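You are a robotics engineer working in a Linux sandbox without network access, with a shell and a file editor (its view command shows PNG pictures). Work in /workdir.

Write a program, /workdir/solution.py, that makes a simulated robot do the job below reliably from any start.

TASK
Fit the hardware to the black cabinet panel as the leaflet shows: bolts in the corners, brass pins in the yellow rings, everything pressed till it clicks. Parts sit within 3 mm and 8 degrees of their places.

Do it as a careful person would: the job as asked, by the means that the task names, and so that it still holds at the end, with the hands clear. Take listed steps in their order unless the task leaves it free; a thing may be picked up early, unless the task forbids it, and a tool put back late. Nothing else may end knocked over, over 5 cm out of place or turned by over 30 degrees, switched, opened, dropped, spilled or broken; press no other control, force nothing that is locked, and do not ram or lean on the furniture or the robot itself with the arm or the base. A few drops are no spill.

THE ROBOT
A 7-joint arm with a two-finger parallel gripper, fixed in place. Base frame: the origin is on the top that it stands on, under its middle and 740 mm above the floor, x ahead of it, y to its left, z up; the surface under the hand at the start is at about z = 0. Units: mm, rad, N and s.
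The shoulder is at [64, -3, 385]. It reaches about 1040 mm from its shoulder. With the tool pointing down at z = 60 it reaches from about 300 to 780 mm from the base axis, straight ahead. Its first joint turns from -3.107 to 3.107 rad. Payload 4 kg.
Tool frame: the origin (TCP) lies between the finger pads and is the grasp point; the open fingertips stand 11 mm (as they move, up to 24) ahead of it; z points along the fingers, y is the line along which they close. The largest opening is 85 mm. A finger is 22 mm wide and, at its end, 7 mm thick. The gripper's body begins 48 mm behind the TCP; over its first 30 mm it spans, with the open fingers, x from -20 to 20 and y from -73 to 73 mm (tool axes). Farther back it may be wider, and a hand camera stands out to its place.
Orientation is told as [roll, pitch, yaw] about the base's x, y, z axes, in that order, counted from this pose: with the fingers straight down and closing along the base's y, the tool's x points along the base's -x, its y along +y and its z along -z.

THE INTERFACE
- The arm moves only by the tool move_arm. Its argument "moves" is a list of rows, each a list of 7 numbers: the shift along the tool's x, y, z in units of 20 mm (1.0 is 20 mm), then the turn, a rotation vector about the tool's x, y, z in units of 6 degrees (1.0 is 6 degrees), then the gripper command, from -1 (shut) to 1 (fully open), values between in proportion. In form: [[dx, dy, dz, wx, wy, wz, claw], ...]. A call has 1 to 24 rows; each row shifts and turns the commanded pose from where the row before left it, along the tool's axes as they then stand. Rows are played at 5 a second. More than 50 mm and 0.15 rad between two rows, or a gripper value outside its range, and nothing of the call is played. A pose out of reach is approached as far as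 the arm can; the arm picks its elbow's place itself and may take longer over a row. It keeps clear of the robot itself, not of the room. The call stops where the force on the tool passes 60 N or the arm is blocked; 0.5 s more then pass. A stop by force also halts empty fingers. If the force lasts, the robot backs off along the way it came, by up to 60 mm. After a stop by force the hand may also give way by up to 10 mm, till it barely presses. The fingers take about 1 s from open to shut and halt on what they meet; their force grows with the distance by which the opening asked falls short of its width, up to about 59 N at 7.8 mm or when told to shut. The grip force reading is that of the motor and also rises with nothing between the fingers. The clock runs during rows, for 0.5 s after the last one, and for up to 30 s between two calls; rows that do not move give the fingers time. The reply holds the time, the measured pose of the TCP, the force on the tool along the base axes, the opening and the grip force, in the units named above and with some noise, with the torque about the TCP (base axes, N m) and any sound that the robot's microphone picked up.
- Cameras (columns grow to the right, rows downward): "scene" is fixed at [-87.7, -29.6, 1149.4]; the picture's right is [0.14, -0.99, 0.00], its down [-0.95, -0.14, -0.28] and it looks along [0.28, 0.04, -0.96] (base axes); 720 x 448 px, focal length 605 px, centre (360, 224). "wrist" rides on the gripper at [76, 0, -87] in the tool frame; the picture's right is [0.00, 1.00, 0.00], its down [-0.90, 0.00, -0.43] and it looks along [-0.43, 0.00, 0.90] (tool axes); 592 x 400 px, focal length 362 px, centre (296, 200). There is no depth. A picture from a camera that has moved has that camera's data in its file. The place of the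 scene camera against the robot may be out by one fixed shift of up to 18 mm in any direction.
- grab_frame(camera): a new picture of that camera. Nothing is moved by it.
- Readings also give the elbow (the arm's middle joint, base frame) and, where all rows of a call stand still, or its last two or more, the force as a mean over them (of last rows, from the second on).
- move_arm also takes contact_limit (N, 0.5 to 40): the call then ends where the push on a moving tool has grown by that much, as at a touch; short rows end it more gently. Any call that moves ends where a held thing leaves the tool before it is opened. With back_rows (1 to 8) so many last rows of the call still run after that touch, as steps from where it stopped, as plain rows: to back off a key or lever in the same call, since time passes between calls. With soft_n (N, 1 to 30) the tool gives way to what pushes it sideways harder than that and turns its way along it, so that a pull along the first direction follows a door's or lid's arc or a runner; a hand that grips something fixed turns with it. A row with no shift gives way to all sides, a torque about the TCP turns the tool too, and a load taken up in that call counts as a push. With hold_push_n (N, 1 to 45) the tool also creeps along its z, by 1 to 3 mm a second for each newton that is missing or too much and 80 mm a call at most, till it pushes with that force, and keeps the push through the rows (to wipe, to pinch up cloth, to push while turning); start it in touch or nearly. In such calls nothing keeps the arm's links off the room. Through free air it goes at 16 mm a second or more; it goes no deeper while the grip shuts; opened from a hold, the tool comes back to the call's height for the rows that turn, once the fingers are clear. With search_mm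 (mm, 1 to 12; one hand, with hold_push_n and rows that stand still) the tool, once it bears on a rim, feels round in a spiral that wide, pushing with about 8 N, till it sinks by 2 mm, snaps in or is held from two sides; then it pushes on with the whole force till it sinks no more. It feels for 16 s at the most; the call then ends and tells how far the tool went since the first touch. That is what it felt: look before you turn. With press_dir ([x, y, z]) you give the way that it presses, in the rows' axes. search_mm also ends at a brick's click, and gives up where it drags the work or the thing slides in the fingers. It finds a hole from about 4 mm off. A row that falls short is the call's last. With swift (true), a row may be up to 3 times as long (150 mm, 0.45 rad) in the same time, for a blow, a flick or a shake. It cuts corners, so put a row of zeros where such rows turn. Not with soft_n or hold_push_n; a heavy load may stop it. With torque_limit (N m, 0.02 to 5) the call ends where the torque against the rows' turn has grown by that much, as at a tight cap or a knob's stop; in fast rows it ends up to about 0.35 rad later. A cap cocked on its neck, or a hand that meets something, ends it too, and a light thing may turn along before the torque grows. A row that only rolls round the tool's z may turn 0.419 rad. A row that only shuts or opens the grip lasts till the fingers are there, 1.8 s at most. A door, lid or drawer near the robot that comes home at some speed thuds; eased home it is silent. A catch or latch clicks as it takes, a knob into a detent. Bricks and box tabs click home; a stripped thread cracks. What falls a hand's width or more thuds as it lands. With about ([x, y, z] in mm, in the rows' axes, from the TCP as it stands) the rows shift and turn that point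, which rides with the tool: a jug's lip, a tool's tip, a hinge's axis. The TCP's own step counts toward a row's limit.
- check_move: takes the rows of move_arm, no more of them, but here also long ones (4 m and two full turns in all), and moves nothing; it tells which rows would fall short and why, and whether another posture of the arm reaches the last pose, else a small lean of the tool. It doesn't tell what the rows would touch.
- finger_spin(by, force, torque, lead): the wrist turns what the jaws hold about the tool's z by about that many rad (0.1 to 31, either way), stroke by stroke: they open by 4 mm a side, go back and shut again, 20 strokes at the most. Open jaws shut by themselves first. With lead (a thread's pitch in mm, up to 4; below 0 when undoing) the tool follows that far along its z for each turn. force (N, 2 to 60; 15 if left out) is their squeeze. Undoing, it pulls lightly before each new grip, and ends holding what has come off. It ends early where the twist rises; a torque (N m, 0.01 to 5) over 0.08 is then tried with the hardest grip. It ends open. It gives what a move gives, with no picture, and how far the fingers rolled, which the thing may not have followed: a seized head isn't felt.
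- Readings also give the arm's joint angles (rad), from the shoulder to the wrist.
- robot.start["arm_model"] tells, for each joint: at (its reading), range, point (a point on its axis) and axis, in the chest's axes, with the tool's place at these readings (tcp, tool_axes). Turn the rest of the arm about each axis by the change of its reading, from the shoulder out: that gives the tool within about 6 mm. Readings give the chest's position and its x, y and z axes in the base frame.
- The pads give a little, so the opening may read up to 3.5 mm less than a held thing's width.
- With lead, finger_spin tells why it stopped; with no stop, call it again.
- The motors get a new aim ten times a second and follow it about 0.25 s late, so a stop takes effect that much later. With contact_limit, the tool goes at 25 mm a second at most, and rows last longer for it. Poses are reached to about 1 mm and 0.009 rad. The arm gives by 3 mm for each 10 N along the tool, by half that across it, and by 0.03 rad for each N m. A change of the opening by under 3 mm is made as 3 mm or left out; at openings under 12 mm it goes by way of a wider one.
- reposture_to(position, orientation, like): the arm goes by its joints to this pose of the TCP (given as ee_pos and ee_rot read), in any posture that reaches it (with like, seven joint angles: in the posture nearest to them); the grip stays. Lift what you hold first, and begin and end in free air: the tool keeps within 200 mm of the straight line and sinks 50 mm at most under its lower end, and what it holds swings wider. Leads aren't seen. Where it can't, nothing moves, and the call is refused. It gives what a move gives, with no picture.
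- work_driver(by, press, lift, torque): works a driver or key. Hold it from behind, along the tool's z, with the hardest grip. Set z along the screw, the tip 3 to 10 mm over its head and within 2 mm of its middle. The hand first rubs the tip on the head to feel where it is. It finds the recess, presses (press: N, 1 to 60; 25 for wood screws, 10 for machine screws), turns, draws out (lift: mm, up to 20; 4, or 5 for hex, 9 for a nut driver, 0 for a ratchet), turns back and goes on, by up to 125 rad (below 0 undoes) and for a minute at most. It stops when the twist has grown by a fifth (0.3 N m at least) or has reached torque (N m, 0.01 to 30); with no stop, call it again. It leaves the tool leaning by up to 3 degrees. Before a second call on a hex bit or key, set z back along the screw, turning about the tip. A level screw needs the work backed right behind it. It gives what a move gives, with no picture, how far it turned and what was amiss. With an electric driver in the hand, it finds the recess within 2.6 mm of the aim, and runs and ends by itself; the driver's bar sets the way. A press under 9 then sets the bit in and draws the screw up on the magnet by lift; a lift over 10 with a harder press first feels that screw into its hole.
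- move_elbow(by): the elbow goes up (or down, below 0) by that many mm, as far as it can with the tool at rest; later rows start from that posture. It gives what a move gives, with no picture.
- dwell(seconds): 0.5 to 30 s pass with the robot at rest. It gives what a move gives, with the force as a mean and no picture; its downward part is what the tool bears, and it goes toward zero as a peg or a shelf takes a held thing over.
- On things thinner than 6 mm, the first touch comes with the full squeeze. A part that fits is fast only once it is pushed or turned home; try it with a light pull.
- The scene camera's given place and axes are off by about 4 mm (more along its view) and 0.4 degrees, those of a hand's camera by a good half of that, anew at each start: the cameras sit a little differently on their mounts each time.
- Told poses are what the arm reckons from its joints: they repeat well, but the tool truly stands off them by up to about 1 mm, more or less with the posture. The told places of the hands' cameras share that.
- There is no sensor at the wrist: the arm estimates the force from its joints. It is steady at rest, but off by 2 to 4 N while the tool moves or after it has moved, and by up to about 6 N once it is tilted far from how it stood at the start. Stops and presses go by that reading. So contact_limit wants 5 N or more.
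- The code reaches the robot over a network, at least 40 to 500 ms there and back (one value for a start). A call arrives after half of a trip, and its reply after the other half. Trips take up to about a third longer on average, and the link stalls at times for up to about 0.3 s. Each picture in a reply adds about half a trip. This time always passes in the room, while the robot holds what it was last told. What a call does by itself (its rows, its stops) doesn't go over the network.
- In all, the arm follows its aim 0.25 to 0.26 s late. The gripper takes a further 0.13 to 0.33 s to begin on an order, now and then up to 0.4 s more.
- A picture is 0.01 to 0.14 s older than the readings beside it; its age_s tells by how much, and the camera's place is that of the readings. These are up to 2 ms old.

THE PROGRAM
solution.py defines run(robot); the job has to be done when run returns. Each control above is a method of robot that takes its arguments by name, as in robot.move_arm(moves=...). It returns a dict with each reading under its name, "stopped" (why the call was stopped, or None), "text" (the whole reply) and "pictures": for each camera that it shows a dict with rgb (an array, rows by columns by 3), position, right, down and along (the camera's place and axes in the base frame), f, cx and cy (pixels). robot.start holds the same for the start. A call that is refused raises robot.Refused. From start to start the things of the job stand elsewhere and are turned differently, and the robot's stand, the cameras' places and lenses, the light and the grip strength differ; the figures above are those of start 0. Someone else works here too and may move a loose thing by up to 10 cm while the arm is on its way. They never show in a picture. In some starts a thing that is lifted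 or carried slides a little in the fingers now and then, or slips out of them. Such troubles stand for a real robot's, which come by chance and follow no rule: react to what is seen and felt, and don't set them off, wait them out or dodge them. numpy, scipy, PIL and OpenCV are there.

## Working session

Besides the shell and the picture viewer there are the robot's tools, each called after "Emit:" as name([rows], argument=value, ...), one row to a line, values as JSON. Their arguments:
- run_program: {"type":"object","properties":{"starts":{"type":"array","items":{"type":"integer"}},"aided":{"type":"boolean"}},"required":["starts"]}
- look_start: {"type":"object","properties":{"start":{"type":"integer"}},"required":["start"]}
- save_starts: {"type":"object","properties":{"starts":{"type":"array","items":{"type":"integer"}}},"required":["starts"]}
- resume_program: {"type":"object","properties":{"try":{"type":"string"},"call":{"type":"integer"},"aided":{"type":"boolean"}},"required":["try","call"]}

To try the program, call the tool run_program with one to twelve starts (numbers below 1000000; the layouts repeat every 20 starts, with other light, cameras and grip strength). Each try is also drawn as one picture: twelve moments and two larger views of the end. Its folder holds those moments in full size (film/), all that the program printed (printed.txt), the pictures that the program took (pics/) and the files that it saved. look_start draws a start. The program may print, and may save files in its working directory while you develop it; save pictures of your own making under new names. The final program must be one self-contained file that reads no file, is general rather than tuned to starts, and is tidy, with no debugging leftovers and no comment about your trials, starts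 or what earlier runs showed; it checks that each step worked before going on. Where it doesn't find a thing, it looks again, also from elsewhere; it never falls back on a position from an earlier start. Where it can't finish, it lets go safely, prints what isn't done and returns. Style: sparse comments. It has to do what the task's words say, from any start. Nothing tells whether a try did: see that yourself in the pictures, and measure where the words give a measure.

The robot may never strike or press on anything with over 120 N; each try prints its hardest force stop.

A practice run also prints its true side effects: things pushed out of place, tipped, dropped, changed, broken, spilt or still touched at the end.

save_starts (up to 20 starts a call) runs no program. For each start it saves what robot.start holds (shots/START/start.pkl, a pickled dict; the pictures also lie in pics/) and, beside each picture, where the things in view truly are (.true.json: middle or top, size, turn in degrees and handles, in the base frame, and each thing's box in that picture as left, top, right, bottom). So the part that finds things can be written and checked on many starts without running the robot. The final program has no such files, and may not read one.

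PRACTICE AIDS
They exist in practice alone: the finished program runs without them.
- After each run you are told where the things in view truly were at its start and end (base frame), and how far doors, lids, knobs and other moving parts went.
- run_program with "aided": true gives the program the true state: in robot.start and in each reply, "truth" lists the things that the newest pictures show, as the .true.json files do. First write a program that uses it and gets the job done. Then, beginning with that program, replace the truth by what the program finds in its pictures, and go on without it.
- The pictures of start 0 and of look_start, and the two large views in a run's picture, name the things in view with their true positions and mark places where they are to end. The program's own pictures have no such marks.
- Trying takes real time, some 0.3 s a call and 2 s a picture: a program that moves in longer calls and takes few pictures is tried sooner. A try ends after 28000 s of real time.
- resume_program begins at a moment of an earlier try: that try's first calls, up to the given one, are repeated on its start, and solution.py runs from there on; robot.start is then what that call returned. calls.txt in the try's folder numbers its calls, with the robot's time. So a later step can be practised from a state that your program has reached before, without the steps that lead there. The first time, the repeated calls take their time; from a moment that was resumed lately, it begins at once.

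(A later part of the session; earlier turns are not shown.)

```bash
cd /workdir; ls; ls src dev runs; wc -l src/*.py dev/*.py
```

```text
dev
mk.sh
pics
runs
shots
solution.py
src
start0
dev:
base0.py
common.py
data.py
hand0.py
lib.py
m1.py
m2.py
model1.py
pk.py
shapefit.py
sheet.py
survey0.py
survey1.py
t_geom.py
t_kin.py
t_panel.py
t_search.py
tab.py
tab2.py

runs:
002_start1
003_start2
004_start0
005_start0
006_start0
007_start0
008_start0
009_start0
010_start0
011_start0
012_start0
013_start0
014_start0
015_start1
015_start2
016_start100
016_start103
016_start104
016_start105
016_start106
016_start107
016_start108
016_start109
016_start110
017_start123
017_start135

src:
a_head.py
b_kin.py
c_solid.py
d_view.py
e_panel.py
f_shape.py
g_kinds.py
h_arm.py
i_find.py
j_bench.py
   84 src/a_head.py
   59 src/b_kin.py
   59 src/c_solid.py
   74 src/d_view.py
  114 src/e_panel.py
  151 src/f_shape.py
  120 src/g_kinds.py
  154 src/h_arm.py
  198 src/i_find.py
   84 src/j_bench.py
   35 dev/base0.py
   24 dev/common.py
   14 dev/data.py
   76 dev/hand0.py
   21 dev/lib.py
   20 dev/m1.py
   15 dev/m2.py
   27 dev/model1.py
   24 dev/pk.py
   58 dev/shapefit.py
   10 dev/sheet.py
   33 dev/survey0.py
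    4 dev/survey1.py
   19 dev/t_geom.py
    8 dev/t_kin.py
   12 dev/t_panel.py
   23 dev/t_search.py
   14 dev/tab.py
   28 dev/tab2.py
 1562 total
```

```bash
cd /workdir; cat src/a_head.py src/b_kin.py src/c_solid.py src/d_view.py src/e_panel.py
```

```text
"""Fits the cabinet hardware to the panel in the leaflet's order."""
import itertools

import cv2
import numpy as np
from scipy import ndimage
from scipy.optimize import least_squares
from scipy.spatial import ConvexHull, cKDTree
from scipy.spatial.transform import Rotation

DEG = np.pi / 180
EX, EY, EZ = np.eye(3)
DOWN = np.diag([-1.0, 1.0, -1.0])


class Trouble(Exception):
    """A step did not work out."""


# ---------------------------------------------------------------- geometry

def unit(v):
    v = np.asarray(v, float)
    return v / np.linalg.norm(v, axis=-1, keepdims=True)


def turn(w):
    return cv2.Rodrigues(np.asarray(w, float))[0]


def turn_of(R):
    return Rotation.from_matrix(R).as_rotvec()


def wrap(a):
    return (a + np.pi) % (2 * np.pi) - np.pi


def pose(p=(0, 0, 0), R=None):
    T = np.eye(4)
    T[:3, 3] = p
    if R is not None:
        T[:3, :3] = R
    return T


def flat(x, y, z, yaw=0.0):
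    return pose((x, y, z), turn(EZ * yaw))


def inv(T):
    return pose(-T[:3, :3].T @ T[:3, 3], T[:3, :3].T)


def carry(T, points):
    return np.asarray(points, float) @ T[:3, :3].T + T[:3, 3]


def shifted(T, d):
    return pose(T[:3, 3] + d, T[:3, :3])


def nudged(T, step):
    """T shifted by step[:3] and turned about its own origin by step[3:]."""
    return pose(T[:3, 3] + step[:3], turn(step[3:]) @ T[:3, :3])


def apart(A, B):
    return np.linalg.norm(A[:3, 3] - B[:3, 3]), np.linalg.norm(turn_of(A[:3, :3].T @ B[:3, :3]))


def between(A, B, t):
    w = turn_of(A[:3, :3].T @ B[:3, :3])
    return pose(A[:3, 3] * (1 - t) + B[:3, 3] * t, A[:3, :3] @ turn(w * t))


def heading(v):
    return np.arctan2(v[1], v[0])


def tool_axes(yaw, lean=0.0):
    """Fingers down, camera on the side opposite to yaw; a positive lean raises the camera."""
    return turn(EZ * yaw) @ turn(EY * lean) @ DOWN


# ---------------------------------------------------------------- the arm

class Kinematics:
    """Joint angles of the arm with its elbow up, good to a few degrees."""

    def __init__(self, start):
        model = start["arm_model"]
        chest = np.array(start["chest position"], float)
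        self.frame = np.eye(4)
        self.at = np.array(model["at"])
        self.points = np.array(model["point"]) + chest
        self.axes = unit(model["axis"])
        axes = Rotation.from_matrix(np.array(model["tool_axes"]).T).as_matrix()
        self.tool = pose(np.array(model["tcp"]) + chest, axes)
        self.zero, points, self.zero_axes = self.chain(np.zeros(7))
        self.shoulder = np.array([points[0][0], points[0][1], points[1][2]])
        self.upper = points[3][2] - points[1][2]
        self.fore = points[5][2] - points[3][2]
        self.hand = self.zero[2, 3] - points[5][2]
        self.signs = np.sign(self.zero_axes[np.arange(7), [2, 1, 2, 1, 2, 1, 2]])

    def chain(self, q):
        T, points, axes = np.eye(4), [], []
        for point, axis, angle in zip(self.points, self.axes, q - self.at):
            points.append(carry(T, point))
            axes.append(T[:3, :3] @ axis)
            R = turn(axis * angle)
            T = T @ pose(point - R @ point, R)
        return T @ self.tool, np.array(points), np.array(axes)

    def forward(self, q):
        return inv(self.frame) @ self.chain(q)[0]

    def solve(self, T):
        """The joint angles for a tool pose, or None if it is out of reach."""
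        T = self.frame @ T
        w = T[:3, 3] - self.hand * T[:3, 2] - self.shoulder
        c = (w @ w - self.upper ** 2 - self.fore ** 2) / (2 * self.upper * self.fore)
        if not np.cos(2.5) < c < np.cos(0.25) or np.hypot(w[0], w[1]) < 120:
            return None
        elbow = np.arccos(c)
        lift = np.arctan2(np.hypot(w[0], w[1]), w[2]) - np.arctan2(
            self.fore * np.sin(elbow), self.upper + self.fore * c)
        W = (turn(EZ * heading(w)) @ turn(EY * (lift + elbow))).T @ T[:3, :3] @ self.zero[:3, :3].T
        wrist = np.arctan2(W[1, 2], W[0, 2]), np.arccos(np.clip(W[2, 2], -1, 1)), np.arctan2(W[2, 1], -W[2, 0])
        return np.array([heading(w), lift, 0, elbow, *wrist]) * self.signs

    def strain(self, T):
        """0 for an easy pose, rising toward the joints' ends, infinite past them."""
        q = self.solve(T)
        if q is None:
            return np.inf
        q = np.abs(q)
        room = np.array([2.9 - q[0], 2.5 - q[3], q[3] - 0.25, 2.7 - q[4], 1.97 - q[5], q[5] - 0.25, 2.9 - q[6]])
        if room.min() < 0:
            return np.inf
        return float(np.sum(np.clip(1 - room / [0.3, 0.12, 0.4, 0.5, 0.25, 0.3, 0.4], 0, 1) ** 2))


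# ---------------------------------------------------------------- clearance

def block(x0, x1, y0, y1, z0, z1):
    """A box as its frame; the last row holds its half sizes."""
    B = pose(((x0 + x1) / 2, (y0 + y1) / 2, (z0 + z1) / 2))
    B[3, :3] = abs(x1 - x0) / 2, abs(y1 - y0) / 2, abs(z1 - z0) / 2
    return B


def placed(T, boxes):
    boxes = np.array(boxes, float).reshape(-1, 4, 4)
    boxes[:, :3] = T[:3, :3] @ boxes[:, :3]
    boxes[:, :3, 3] += T[:3, 3]
    return boxes


def clearance(A, B, cap=30.0):
    """The least gap between two sets of boxes, by separating axes; below 0 they overlap."""
    d = B[None, :, :3, 3] - A[:, None, :3, 3]
    outside = np.abs(np.einsum("abi,bij->abj", d, B[:, :3, :3])) - B[None, :, 3, :3]
    rough = np.linalg.norm(np.maximum(outside, 0), axis=2) - np.linalg.norm(A[:, 3, :3], axis=1)[:, None]
    i, j = np.nonzero(rough < cap)
    if not len(i):
        return cap
    a, b = A[i, :3, :3].transpose(0, 2, 1), B[j, :3, :3].transpose(0, 2, 1)
    axes = np.concatenate([a, b, np.cross(a[:, :, None], b[:, None]).reshape(-1, 9, 3)], axis=1)
    length = np.linalg.norm(axes, axis=2)
    gaps = (np.abs(axes @ d[i, j, :, None]) - np.abs(axes @ A[i, :3, :3]) @ A[i, 3, :3, None]
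            - np.abs(axes @ B[j, :3, :3]) @ B[j, 3, :3, None])[..., 0]
    gaps = np.where(length > 0.05, gaps / np.maximum(length, 0.05), -np.inf)
    return min(cap, float(gaps.max(axis=1).min()))


CAMERA = pose((75.6, 0, -87.45), turn(EY * -25.47 * DEG) @ turn(EZ * 90 * DEG))


def tip_reach(gap):
    return float(np.interp(gap, [0, 8, 18, 28, 42, 60, 85], [24.0, 24.3, 24.3, 23.6, 22.0, 18.7, 11.0]))


def finger_boxes(gap):
    tip, y = tip_reach(gap), gap / 2
    return np.array([block(-w, w, s * y, s * (y + t), tip - back, tip - front) for s in (1, -1)
                     for w, t, front, back in ((11, 7.5, 0, 19), (12, 14, 19, 38))])


def body_boxes(gap):
    tip, y = tip_reach(gap), gap / 2
    return np.array([block(-19, 19, s * max(y - 10, 0), s * (y + 30), -48, tip - 38) for s in (1, -1)] + [
        block(-20, 20, -73, 73, -78, -48), block(-38, 38, -50, 50, -145, -78), block(-47, 47, -47, 47, -355, -145),
        block(20, 70, -15, 15, -140, -95), block(40, 90, -46, 46, -200, -140),
        placed(CAMERA, block(-22, 22, -22, 22, -26, 2))[0]])


ROBOT_STAND = np.array([block(-90, 127, -134, 224, 68, 102), block(-90, 90, -90, 90, 0, 70),
                        block(-122, 122, -45, 45, 0, 70), block(-45, 45, -122, 122, 0, 70),
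                        block(5, 115, -55, 55, 100, 440), block(-85, 5, 125, 215, 100, 1200)])



# ---------------------------------------------------------------- pictures

CORNERS = np.array(list(itertools.product((-1.0, 1.0), repeat=3)))


def corners_of(boxes):
    return (CORNERS * boxes[:, None, 3, :3]) @ boxes[:, :3, :3].transpose(0, 2, 1) + boxes[:, None, :3, 3]


def sample(image, uv):
    """Bilinear values of an image at any array of pixel places."""
    uv = np.asarray(uv, np.float32)
    rows = uv.reshape(-1, uv.shape[-2], 2)
    parts = [cv2.remap(image, rows[i:i + 30000], None, cv2.INTER_LINEAR, borderMode=cv2.BORDER_REPLICATE)
             for i in range(0, len(rows), 30000)]
    return np.concatenate(parts).reshape(uv.shape[:-1] + image.shape[2:])


class View:
    """A wrist picture with the camera's pose and the pixels that the fingers leave free."""

    def __init__(self, picture, gap):
        self.rgb = np.asarray(picture["rgb"], np.float32)
        axes = np.array([picture["right"], picture["down"], picture["along"]], float).T
        self.told = pose(picture["position"], Rotation.from_matrix(axes).as_matrix())
        self.f = float(picture["f"])
        self.centre = np.array([picture["cx"], picture["cy"]]) - 0.5
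        self.gap = gap
        self.soft = cv2.GaussianBlur(self.rgb, (0, 0), 0.6)
        light = self.soft.mean(axis=2)
        red, green, blue = cv2.split(cv2.GaussianBlur(self.rgb, (0, 0), 0.8))
        tones = np.dstack([light, 1.5 * (red - green), 1.5 * (green - blue)])
        dx, dy = (cv2.Scharr(tones, -1, *order) / 32 for order in ((1, 0), (0, 1)))
        tensor = np.dstack([(dx * dx).sum(axis=2), (dx * dy).sum(axis=2), (dy * dy).sum(axis=2)])
        grain = np.sqrt(np.percentile(tensor[::3, ::3, 0] + tensor[::3, ::3, 2], 40))
        self.tensor = tensor / (2.0 * grain + 0.025 * cv2.GaussianBlur(light, (0, 0), 3))[..., None] ** 2
        self.settle(np.eye(4), np.eye(4))

    def settle(self, frame, mount, margin=3):
        """Takes the camera's pose into the given frame, corrected for how it sits on its mount."""
        self.C = CAMERA @ mount
        free = np.full(self.rgb.shape[:2], 255, np.uint8)
        for box in corners_of(np.concatenate([finger_boxes(self.gap), body_boxes(self.gap)[:2]])):
            self.paint(free, box, 0)
        free = cv2.erode(free, np.ones((2 * margin + 1,) * 2, np.uint8), borderValue=0)
        self.free = free > 0
        self.C = inv(frame) @ self.told @ mount
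        return self

    @property
    def eye(self):
        return self.C[:3, 3]

    def project(self, points):
        p = (np.asarray(points, float) - self.C[:3, 3]) @ self.C[:3, :3]
        return p[..., :2] * (self.f / np.maximum(p[..., 2:], 5.0)) + self.centre

    def on_level(self, uv, z):
        """Where the rays through these pixels meet the level z."""
        d = (np.asarray(uv, float) - self.centre) / self.f @ self.C[:3, :2].T + self.C[:3, 2]
        return self.eye + d * ((z - self.eye[2]) / np.minimum(d[..., 2:], -1e-3))

    def shows(self, uv):
        u, v = np.moveaxis(np.clip(np.round(uv), 0, np.array(self.free.shape[::-1]) - 1).astype(int), -1, 0)
        return self.free[v, u]

    def sees(self, points):
        return self.shows(self.project(points))

    def paint(self, image, points, value):
        uv = np.clip(self.project(points), -5000, 5000)
        cv2.fillConvexPoly(image, cv2.convexHull(np.round(uv * 8).astype(np.int32)), value, shift=3)


# ---------------------------------------------------------------- the panel
# From here on places are in the panel's frame: its middle, x to the right, y toward the groove.

TABLE, BOARD, RACK, PANEL = 0.0, 15.0, 27.0, 33.0
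HOLES = np.array([(x, y, 2.5) for y in (-93, 66) for x in (-64, -32, 0, 32, 64)]
                 + [(x, -93, 4) for x in (-138, -106, 106, 138)]
                 + [(x, y, 4) for x in (-189, 189) for y in (-92, -40, 20, 72)]
                 + [(x, 98, 2.5) for x in (-118, -102, 47, 63)] + [(135, 50, 5), (135, 82, 5)], float)
HOLE_TOPS = np.column_stack([HOLES[:, :2], np.full(len(HOLES), PANEL)])


def hole_spots(view):
    """Places on the panel's level where a small warm spot lies on a dark ground."""
    rgb = view.rgb
    scale = view.f / (view.eye[2] - PANEL)
    warm = cv2.GaussianBlur(rgb[..., 0] - rgb[..., 2], (0, 0), 2.8 * scale)
    size = int(13 * scale) * 2 + 1
    ground = cv2.medianBlur(rgb.astype(np.uint8), size).astype(np.float32)
    rise = warm - (ground[..., 0] - ground[..., 2])
    dull = (np.abs(ground[..., 0] - ground[..., 2]) < 0.2 * ground[..., 1] + 4) & (ground[..., 1] < 170)
    peak = (rise == cv2.dilate(rise, np.ones((size // 2, size // 2)))) & dull & view.free & (rise > 3)
    v, u = np.nonzero(peak)
    keep = np.argsort(-rise[v, u])[:70]
    return view.on_level(np.column_stack([u, v])[keep], PANEL)[:, :2] if len(keep) else np.zeros((0, 2))


def match_panel(view):
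    """The panel's frame from the pattern of its holes, or None."""
    spots, holes = hole_spots(view) @ (1, 1j), HOLES[:, :2] @ (1, 1j)
    if len(spots) < 12:
        return None
    i, j = np.triu_indices(len(spots), 1)
    seen, known = spots[j] - spots[i], holes[None] - holes[:, None]
    k, a, b = np.nonzero((np.abs(np.abs(seen)[:, None, None] - np.abs(known)) < 3) & (np.abs(known) > 120))
    if not len(k):
        return None
    spin = seen[k] / known[a, b]
    spin /= np.abs(spin)
    origin = (spots[i[k]] + spots[j[k]] - spin * (holes[a] + holes[b])) / 2
    guess = origin[:, None] + spin[:, None] * holes
    miss, nearest = cKDTree(np.column_stack([spots.real, spots.imag])).query(
        np.stack([guess.real, guess.imag], -1), distance_upper_bound=5)
    score = np.clip(1 - (miss / 5) ** 2, 0, 1).sum(axis=1)
    best = np.argmax(score)
    hit = np.isfinite(miss[best])
    rivals = score[np.abs(guess - guess[best]).max(axis=1) > 20]
    if hit.sum() < 14 or score[best] < rivals.max(initial=0) + 3:
        return None
    p, q = holes[hit], spots[nearest[best, hit]]
    yaw = np.angle(np.sum((q - q.mean()) * np.conj(p - p.mean())))
    origin = q.mean() - np.exp(1j * yaw) * p.mean()
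    return flat(origin.real, origin.imag, 0, yaw)


def find_holes(view, reach):
    """Indices and pixel places of the open holes whose light rims show within reach of their places."""
    angles = np.arange(24) * np.pi / 12
    ring = np.column_stack([np.cos(angles), np.sin(angles), 0 * angles])
    grid = np.arange(-reach, reach + 0.01, 0.5)
    shifts = np.array([(x, y, 0) for x in grid for y in grid])
    light = view.soft[..., 0]
    found, places = [], []
    for k, (top, radius) in enumerate(zip(HOLE_TOPS, HOLES[:, 2])):
        ray = view.eye - top
        pixel = np.linalg.norm(ray) / view.f
        if ray[2] < 0.45 * np.linalg.norm(ray) or not view.sees(top + ring * (radius + 3)).all():
            continue
        rim, outer, inner = (sample(light, view.project(top + shifts[:, None] + ring * r))
                             for r in (radius + 0.8, radius + 2.2 + pixel, radius * 0.35))
        fit = np.clip(rim - outer, -30, 30).mean(axis=1) + 0.3 * np.clip(rim - inner, -60, 60).mean(axis=1)
        if fit.max() < 12 or inner[np.argmax(fit)].mean() > 1.1 * outer[np.argmax(fit)].mean():
            continue
        middle = top + shifts[np.argmax(fit)]
        radii = radius + 1.3 + np.linspace(-1, 1, 21) * (0.6 + 1.2 * pixel)
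        fall = -np.diff(sample(light, view.project(middle + ring[:, None] * radii[:, None])), axis=1)
        strength = fall.max(axis=1)
        weight = np.clip(fall - 0.5 * strength[:, None], 0, None)
        edge = weight @ (radii[1:] + radii[:-1]) / 2 / (weight.sum(axis=1) + 1e-6)
        A = np.column_stack([ring[:, :2], np.ones(24)])
        w = np.clip(strength / max(np.median(strength), 1e-3), 0, 1)
        for _ in range(3):
            x = np.linalg.lstsq(A * w[:, None], edge * w, rcond=None)[0]
            off = np.abs(A @ x - edge)
            w = w / np.sqrt(1 + (off / (0.5 * pixel)) ** 2)
        if np.percentile(off, 75) < 0.1 + 0.3 * pixel and abs(x[2] - radius - 1.3) < 0.5 + 0.6 * pixel:
            found.append(k)
            places.append(view.project(middle + (x[0], x[1], 0)))
    return np.array(found, int), np.reshape(places, (-1, 2))


def calibrate(views, frame):
    """The panel's frame and the camera's seat on its mount that fit the holes in all views."""
    mount = np.eye(4)
    for reach in (7, 2):
        sights = [(view, *find_holes(view.settle(frame, mount), reach)) for view in views]
        sights = [s for s in sights if len(s[1]) >= 4]

        def unpack(x):
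            return flat(x[0], x[1], x[2], x[3] / 200) @ frame, pose(x[4:7], turn(x[7:10] / 200))

        def misses(x):
            P, M = unpack(x)
            out = [x[2:3] / 0.5, x[4:7] / 8, x[7:10] / 2.5, x[10:] / 0.4]
            for (view, found, places), slack in zip(sights, x[10:].reshape(-1, 6)):
                view.C = nudged(inv(P) @ view.told @ M, slack * (1, 1, 1, 1e-3, 1e-3, 1e-3))
                out.append((view.project(HOLE_TOPS[found]) - places).ravel() / 0.3)
            return np.concatenate(out)

        if len(sights) < 3:
            raise Trouble("too few holes are seen")
        frame, mount = unpack(least_squares(misses, np.zeros(10 + 6 * len(sights)), loss="soft_l1", max_nfev=20).x)
    return frame, mount
```

```bash
cd /workdir; cat src/f_shape.py src/g_kinds.py
```

```text
# ---------------------------------------------------------------- shapes

def slab(x0, x1, y0, y1, z0, z1, bevel=0.0):
    """The corners of a box whose top edges may be bevelled."""
    levels = [(z0, 0), (z1 - bevel, 0), (z1, bevel)] if bevel else [(z0, 0), (z1, 0)]
    return np.array([(x, y, z) for z, b in levels for x in (x0 + b, x1 - b) for y in (y0 + b, y1 - b)], float)


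def turned(x, y, *profile, sides=16):
    """The corners of an upright round body, from pairs of height and radius."""
    angles = (np.arange(sides) + 0.5) * 2 * np.pi / sides
    return np.array([(x + r * np.cos(a), y + r * np.sin(a), z) for z, r in profile for a in angles])


def prism(outline, z0, z1):
    return np.array([(x, y, z) for z in (z0, z1) for x, y in outline], float)


def box_planes(boxes):
    normals = np.concatenate([boxes[:, :3, :3], -boxes[:, :3, :3]], axis=2).transpose(0, 2, 1)
    offsets = -np.einsum("bfi,bi->bf", normals, boxes[:, :3, 3]) - np.tile(boxes[:, 3, :3], 2)
    return np.dstack([normals, offsets]).reshape(-1, 4), np.arange(len(boxes)) * 6


def hidden(points, eye, planes, starts, slack=0.15):
    """Whether the lines from the points to the eye pass through one of some convex bodies."""
    if not len(planes) or not len(points):
        return np.zeros(len(points), bool)
    a = planes[:, :3] @ points.T + planes[:, 3:] + slack
    b = (planes[:, :3] @ eye + planes[:, 3] + slack)[:, None] - a
    t = -a / np.where(np.abs(b) < 1e-9, 1e-9, b)
    enter = np.maximum.reduceat(np.where(b < -1e-9, t, 0), starts)
    leave = np.minimum.reduceat(np.where(b < -1e-9, 1, t), starts)
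    return (np.maximum(enter, 0) < np.minimum(leave, 1)).any(axis=0)


class Shape:
    """A body of convex pieces, with flat marks on it, as points along its edges and on its faces."""

    def __init__(self, pieces, marks=(), spacing=1.6):
        self.pieces = list(pieces)
        self.corners = np.concatenate(self.pieces)
        self.middle = (self.corners.min(axis=0) + self.corners.max(axis=0)) / 2
        self.radius = np.linalg.norm(self.corners - self.middle, axis=1).max()
        self.boxes = np.array([block(*np.column_stack([p.min(axis=0), p.max(axis=0)]).ravel()) for p in self.pieces])
        planes, edges, skin, first = [], [], [], 0
        for points in self.pieces:
            hull = ConvexHull(points)
            planes.append(np.unique(hull.equations.round(5), axis=0))
            for f, (corners, neighbours) in enumerate(zip(hull.simplices, hull.neighbors)):
                n, (a, b, c) = hull.equations[f, :3], points[corners]
                skin += [((u * a + v * b + (1 - u - v) * c), n, np.linalg.norm(np.cross(b - a, c - a)))
                         for u, v in ((0.2, 0.2), (0.6, 0.2), (0.2, 0.6))]
                for k, g in enumerate(neighbours):
                    if g > f and n @ hull.equations[g, :3] < 0.9999:
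                        edges.append((*(first + np.delete(corners, k)), n, hull.equations[g, :3], False))
            first += len(points)
        for outline, normal in marks:
            n = len(outline)
            edges += [(first + k, first + (k + 1) % n, np.array(normal), np.array(normal), True) for k in range(n)]
            first += n
        self.planes, self.starts = np.concatenate(planes), np.cumsum([0] + [len(p) for p in planes[:-1]])
        self.skin, self.skin_normals, self.skin_areas = (np.array(column) for column in zip(*skin))
        nodes = np.concatenate([self.corners] + [outline for outline, _ in marks])
        i, j, one, other, drawn = (np.array(column) for column in zip(*edges))
        length = np.linalg.norm(nodes[j] - nodes[i], axis=1)
        count = np.ceil(length / spacing).astype(int)
        e = np.repeat(np.arange(len(i)), count)
        t = np.concatenate([(np.arange(n) + 0.5) / n for n in count])[:, None]
        self.points, self.runs = nodes[i[e]] * (1 - t) + nodes[j[e]] * t, (nodes[j] - nodes[i])[e] / count[e, None]
        self.one, self.other = one[e], other[e]
        bend = np.sum(self.one * self.other, axis=1)
        self.crease = np.where(drawn[e], 0.7, np.where(bend < 0.3, 0.8, np.where(bend < 0.85, 0.3, 0.0)))
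        self.links = i[e], j[e], t

    def showing(self, eye):
        """The indices and weights of the edge points that show toward an eye in the shape's own frame."""
        ray = eye - self.points
        a, b = np.sum(self.one * ray, axis=1) > 0, np.sum(self.other * ray, axis=1) > 0
        weight = np.where(a != b, 1.0, self.crease * a)
        k = np.nonzero(weight)[0]
        k = k[~hidden(self.points[k], eye, self.planes, self.starts)]
        return k, weight[k]

    def edges(self, T, view, screens=None):
        """The edge points that a view shows: index, place, pixel, normal in the picture and weight."""
        k, weight = self.showing(carry(inv(T), view.eye))
        p = carry(T, self.points[k])
        if screens is not None:
            keep = ~hidden(p, view.eye, *screens, slack=0.7)
            k, p, weight = k[keep], p[keep], weight[keep]
        uv = view.project(p)
        run = view.project(p + self.runs[k] @ T[:3, :3].T) - uv
        length = np.linalg.norm(run, axis=1) + 1e-9
        keep = view.shows(uv)
        normal = run[:, ::-1] * (-1, 1) / length[:, None]
        return k[keep], p[keep], uv[keep], normal[keep], (weight * length)[keep]


def edge_peaks(view, uv, normal, offsets):
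    """How clearly an edge crosses each normal at each offset, from 0 to 1."""
    J = sample(view.tensor, uv[:, None] + normal[:, None] * offsets[:, None])
    nx, ny = normal.T[..., None]
    across = J[..., 0] * nx ** 2 + 2 * J[..., 1] * nx * ny + J[..., 2] * ny ** 2
    strength = np.sqrt(np.maximum(2 * across - J[..., 0] - J[..., 2], 0))
    top = ndimage.maximum_filter1d(strength, 5, axis=1) + 1e-6
    return (strength / top) ** 4 * top ** 2 / (top ** 2 + 1)


def stiffness(shifts, turns, axes=np.eye(3)):
    """How firmly a guess is trusted, from its spread along and about three axes."""
    S = np.zeros((6, 6))
    S[:3, :3] = axes / np.square(np.ones(3) * shifts) @ axes.T
    S[3:, 3:] = axes / np.square(np.ones(3) * turns) @ axes.T
    return S


def fit(shape, guess, views, trust, boxes=(), reach=3.0):
    """The pose near the guess at which the shape's edges lie on those in the views, and how well they do."""
    screens = box_planes(boxes) if len(boxes) else None
    pivot = pose(shape.middle)
    start = T = guess @ pivot
    scales = [view.f / np.linalg.norm(view.eye - T[:3, 3]) for view in views]
    spread = max(reach * np.mean(scales) / 2, 0.8)
    while True:
        offsets = np.arange(-np.ceil(5 * spread + 3), np.ceil(5 * spread + 3) + 1) / 2
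        rows = []
        for view in views:
            _, p, uv, normal, weight = shape.edges(T @ inv(pivot), view, screens)
            if len(p):
                depth = (p - view.eye) @ view.C[:3, 2]
                g = np.column_stack([normal * view.f, -np.sum(normal * (uv - view.centre), axis=1)])
                g = g @ view.C[:3, :3].T / depth[:, None]
                rows.append((np.hstack([g, np.cross(p - T[:3, 3], g)]), edge_peaks(view, uv, normal, offsets), weight))
        if not rows:
            return guess, 0.0
        J, peaks, weight = (np.concatenate(column) for column in zip(*rows))
        strayed = np.concatenate([T[:3, 3] - start[:3, 3], turn_of(T[:3, :3] @ start[:3, :3].T)])
        step = np.zeros(6)
        for _ in range(6):
            pull = peaks * np.exp(-0.5 * ((offsets - (J @ step)[:, None]) / spread) ** 2)
            mass = pull.sum(axis=1) + 1e-9
            w = weight * mass / (mass + 0.6) / (8 * spread ** 2)
            step = np.linalg.solve((J.T * w) @ J + trust, (J.T * w) @ (pull @ offsets / mass) - trust @ strayed)
        T = nudged(T, step)
        if spread <= 0.8:
            near = np.exp(-0.5 * ((offsets - (J @ step)[:, None]) / 0.8) ** 2)
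            return T @ inv(pivot), float(weight @ (peaks * near).max(axis=1) / weight.sum())
        spread = max(spread * 0.6, 0.8)


# ---------------------------------------------------------------- the kit
# A part's own frame lies at the level of the panel's top when the part is fitted.

def peg(x, y, radius, depth):
    return turned(x, y, (-depth, radius - 1), (1 - depth, radius), (0, radius))


def disc(x, y, z, radius, sides=12):
    return turned(x, y, (z, radius), sides=sides), EZ


def window(x0, x1, y, z):
    return np.array([(x0, -y, z), (x1, -y, z), (x1, y, z), (x0, y, z)]), EZ


def mirrored(outline):
    return [(x, s * y) for x, y in outline for s in (1, -1)]


SHAPES = {
    "dowel": Shape([turned(0, 0, (-12, 2.8), (-10.8, 3.9), (16.8, 3.9), (18, 2.8))]),
    "bolt": Shape([peg(0, 0, 3.9, 10), turned(0, 0, (0, 4.9), (1.6, 4.9)), turned(0, 0, (1.6, 3.9), (25.7, 3.9)),
                   turned(0, 0, (25.7, 1.8), (29.3, 1.8)),
                   turned(0, 0, (29.3, 2.3), (30.6, 3.7), (33.6, 3.7), (34.6, 2.7))]),
    "pin": Shape([peg(0, 0, 2.3, 9), turned(0, 0, (0, 4.9), (1.3, 4.9)), turned(0, 0, (1.3, 3.9), (13, 3.9), (14, 2.9))]),
    "clip": Shape([slab(-14, 14, -7, 7, 0, 16.2), peg(-8, 0, 2.3, 9), peg(8, 0, 2.3, 9)],
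                  [window(2.2, 9.7, 4.3, 16.2), window(-9.7, -2.2, 4.3, 16.2)]),
    "plate": Shape([prism([(s * x, y) for x, y in mirrored([(20, 9), (22, 8.6), (23.7, 7.5), (24.8, 5.9), (25.2, 4)])
                           for s in (1, -1)], 0, 3.8),
                    slab(-6, 6, -20, 20, 0, 10.5, 1.5), peg(-16, 0, 3.8, 10), peg(16, 0, 3.8, 10)],
                   [disc(-16, 0, 4.3, 3.6), disc(16, 0, 4.3, 3.6)]),
    "hinge": Shape([slab(-9, 9, -23.4, 25.8, 4, 18), slab(-5, 5, -13, 13, 18, 22, 1.3),
                    np.array([(x, y, z) for x in (-8.5, 8.5)
                              for y, z in ((-23.4, 18), (-38.2, 16.6), (-53.6, 11.5), (-53.6, 6), (-23.4, 4.2))]),
                    turned(0, -66.8, (-2.5, 17.5), (9.3, 17.5), sides=24), slab(-6, 6, -66.7, -53.6, 8, 11)]
                   + [prism([(s * x, y - 70.8) for x, y in mirrored([(16, 8.5), (26.2, 7.5), (28.7, 6.2), (29.7, 3.5)])],
                            8, 9.5) for s in (1, -1)],
                   [disc(0, -66.8, 9.3, 15.8, 24), disc(-24, -70.8, 9.5, 2), disc(24, -70.8, 9.5, 2), disc(0, 20, 18, 2.8)]),
    "hinge cover": Shape([slab(-8.7, 8.7, -16.8, 16.8, 18, 26.8, 0.4)]),
    "hanger": Shape([slab(-18, 18, -26, 26, 0, 18.5, 2), peg(0, -16, 4.8, 10), peg(0, 16, 4.8, 10),
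                     slab(-6, 6, 26, 66.2, 6, 8.5), slab(-16, 6, 66.2, 68.8, 3, 13)]),
    "hanger cover": Shape([slab(-20.8, 20.8, -28.8, 28.8, 1, 21, 0.3)]),
}


def tilted(axis, *angles):
    return [turn(axis * a * DEG) for a in angles]


class Kind:
    """A sort of part: its colour, the ways it can lie, its homes on the board and its places on the panel."""

    def __init__(self, name, colour, twin, lies, homes, places):
        self.name, self.colour, self.twin = name, colour, twin
        self.shape = SHAPES[name]
        self.lies = lies
        self.homes = [flat(*home) for home in homes]
        self.places = [flat(x, y, PANEL) for x, y in places]
        self.round = name in ("dowel", "bolt", "pin")

    def resting(self, lie, x, y, level, yaw):
        """The pose of the part as it lies on a level with its middle over a point."""
        R = turn(EZ * yaw) @ lie
        middle = R @ self.shape.middle
        return pose((x - middle[0], y - middle[1], level - (self.shape.corners @ R[2]).min()), R)


PALE, WOOD, BRASS, TEAL = range(4)
ROW = (-395, -350, -305, -260)
KINDS = [
    Kind("dowel", WOOD, True, tilted(EX, 90), [(x, -145, RACK) for x in ROW],
         [(-189, -40), (-189, 20), (189, -40), (189, 20)]),
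    Kind("bolt", PALE, False, tilted(EX, 92), [(x, -85, RACK) for x in ROW],
         [(-189, -92), (-189, 72), (189, -92), (189, 72)]),
    Kind("pin", BRASS, False, tilted(EX, 95, 74), [(-400, -20, RACK), (-362, -20, RACK)], [(0, -93), (0, 66)]),
    Kind("clip", PALE, True, tilted(EX, 90, 0, 180, 30) + tilted(EY, 90), [(-315, -20, RACK), (-258, -20, RACK)],
         [(-110, 98), (55, 98)]),
    Kind("plate", PALE, True, tilted(EX, 0, 30, 50, 90, 180) + tilted(EY, 65, 160),
         [(280, -145, RACK), (380, -145, RACK)], [(-122, -93), (122, -93)]),
    Kind("hinge", PALE, False, tilted(EX, -4.5, 172) + tilted(EY, 77, -77), [(280, -0.5, 18.7), (380, -0.5, 18.7)],
         [(-122, -93), (122, -93)]),
    Kind("hinge cover", TEAL, True, tilted(EY, 0, 90), [(280, 93, 9.5), (380, 93, 9.5)], [(-122, -93), (122, -93)]),
    Kind("hanger", PALE, False, tilted(EY, 0, 30, -30, 90, -90, 180), [(-380, 60, RACK)], [(135, 66)]),
    Kind("hanger cover", PALE, True, tilted(EY, 0), [(-280, 75, 14.5)], [(135, 66)]),
]

FLOORS = np.array([block(-1200, 1200, -900, 900, -60, TABLE), block(-440, 440, -190, 140, 0, BOARD),
                   block(-200, 200, -130, 130, 0, PANEL)])
RACKS = np.array([block(-412, -243, -157, -133, 0, RACK), block(-412, -243, -97, -73, 0, RACK),
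                  block(-417, -239, -32, -8, 0, RACK), block(-392, -368, 34, 86, 0, RACK),
                  block(-297, -263, 50, 100, 0, 32)]
                 + [block(x - a, x + a, y - b, y + b, 0, z) for x in (280, 380) for y, a, b, z in (
                     (-145, 24, 9, RACK), (0, 8, 23, 22.5), (0, 5, 19, 28), (93, 8, 15, 27.5), (93, 4, 12, 31))]
                 + [block(s * x0, s * x1, t * y0, t * y1, 0, 30) for s in (1, -1) for t in (1, -1)
                    for x0, x1, y0, y1 in ((200, 208, 102, 138), (172, 208, 130, 138), (0, 25, 130, 138), (200, 208, 0, 26))])
FURNITURE = np.concatenate([FLOORS, RACKS])
FIXED = Shape([*corners_of(FURNITURE[1:])], [(slab(-200, 200, 109, 114, PANEL, PANEL)[[0, 1, 3, 2]], EZ)], 2.5)
WALL = np.array([block(-900, -630, -900, 900, 0, 1500)])


def ground(points, boxes=FURNITURE):
    """The height of the furniture under the points."""
    over = (np.abs(points[..., None, :2] - boxes[:, :2, 3]) < boxes[:, 3, :2]).all(axis=-1)
    return (over * (boxes[:, 2, 3] + boxes[:, 3, 2])).max(axis=-1)


class Part:
    def __init__(self, kind, T, score=0.0):
        self.kind, self.T, self.score = kind, T, score
        self.fitted = False

    @property
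    def middle(self):
        return carry(self.T, self.kind.shape.middle)

    @property
    def boxes(self):
        return placed(self.T, self.kind.shape.boxes)
```

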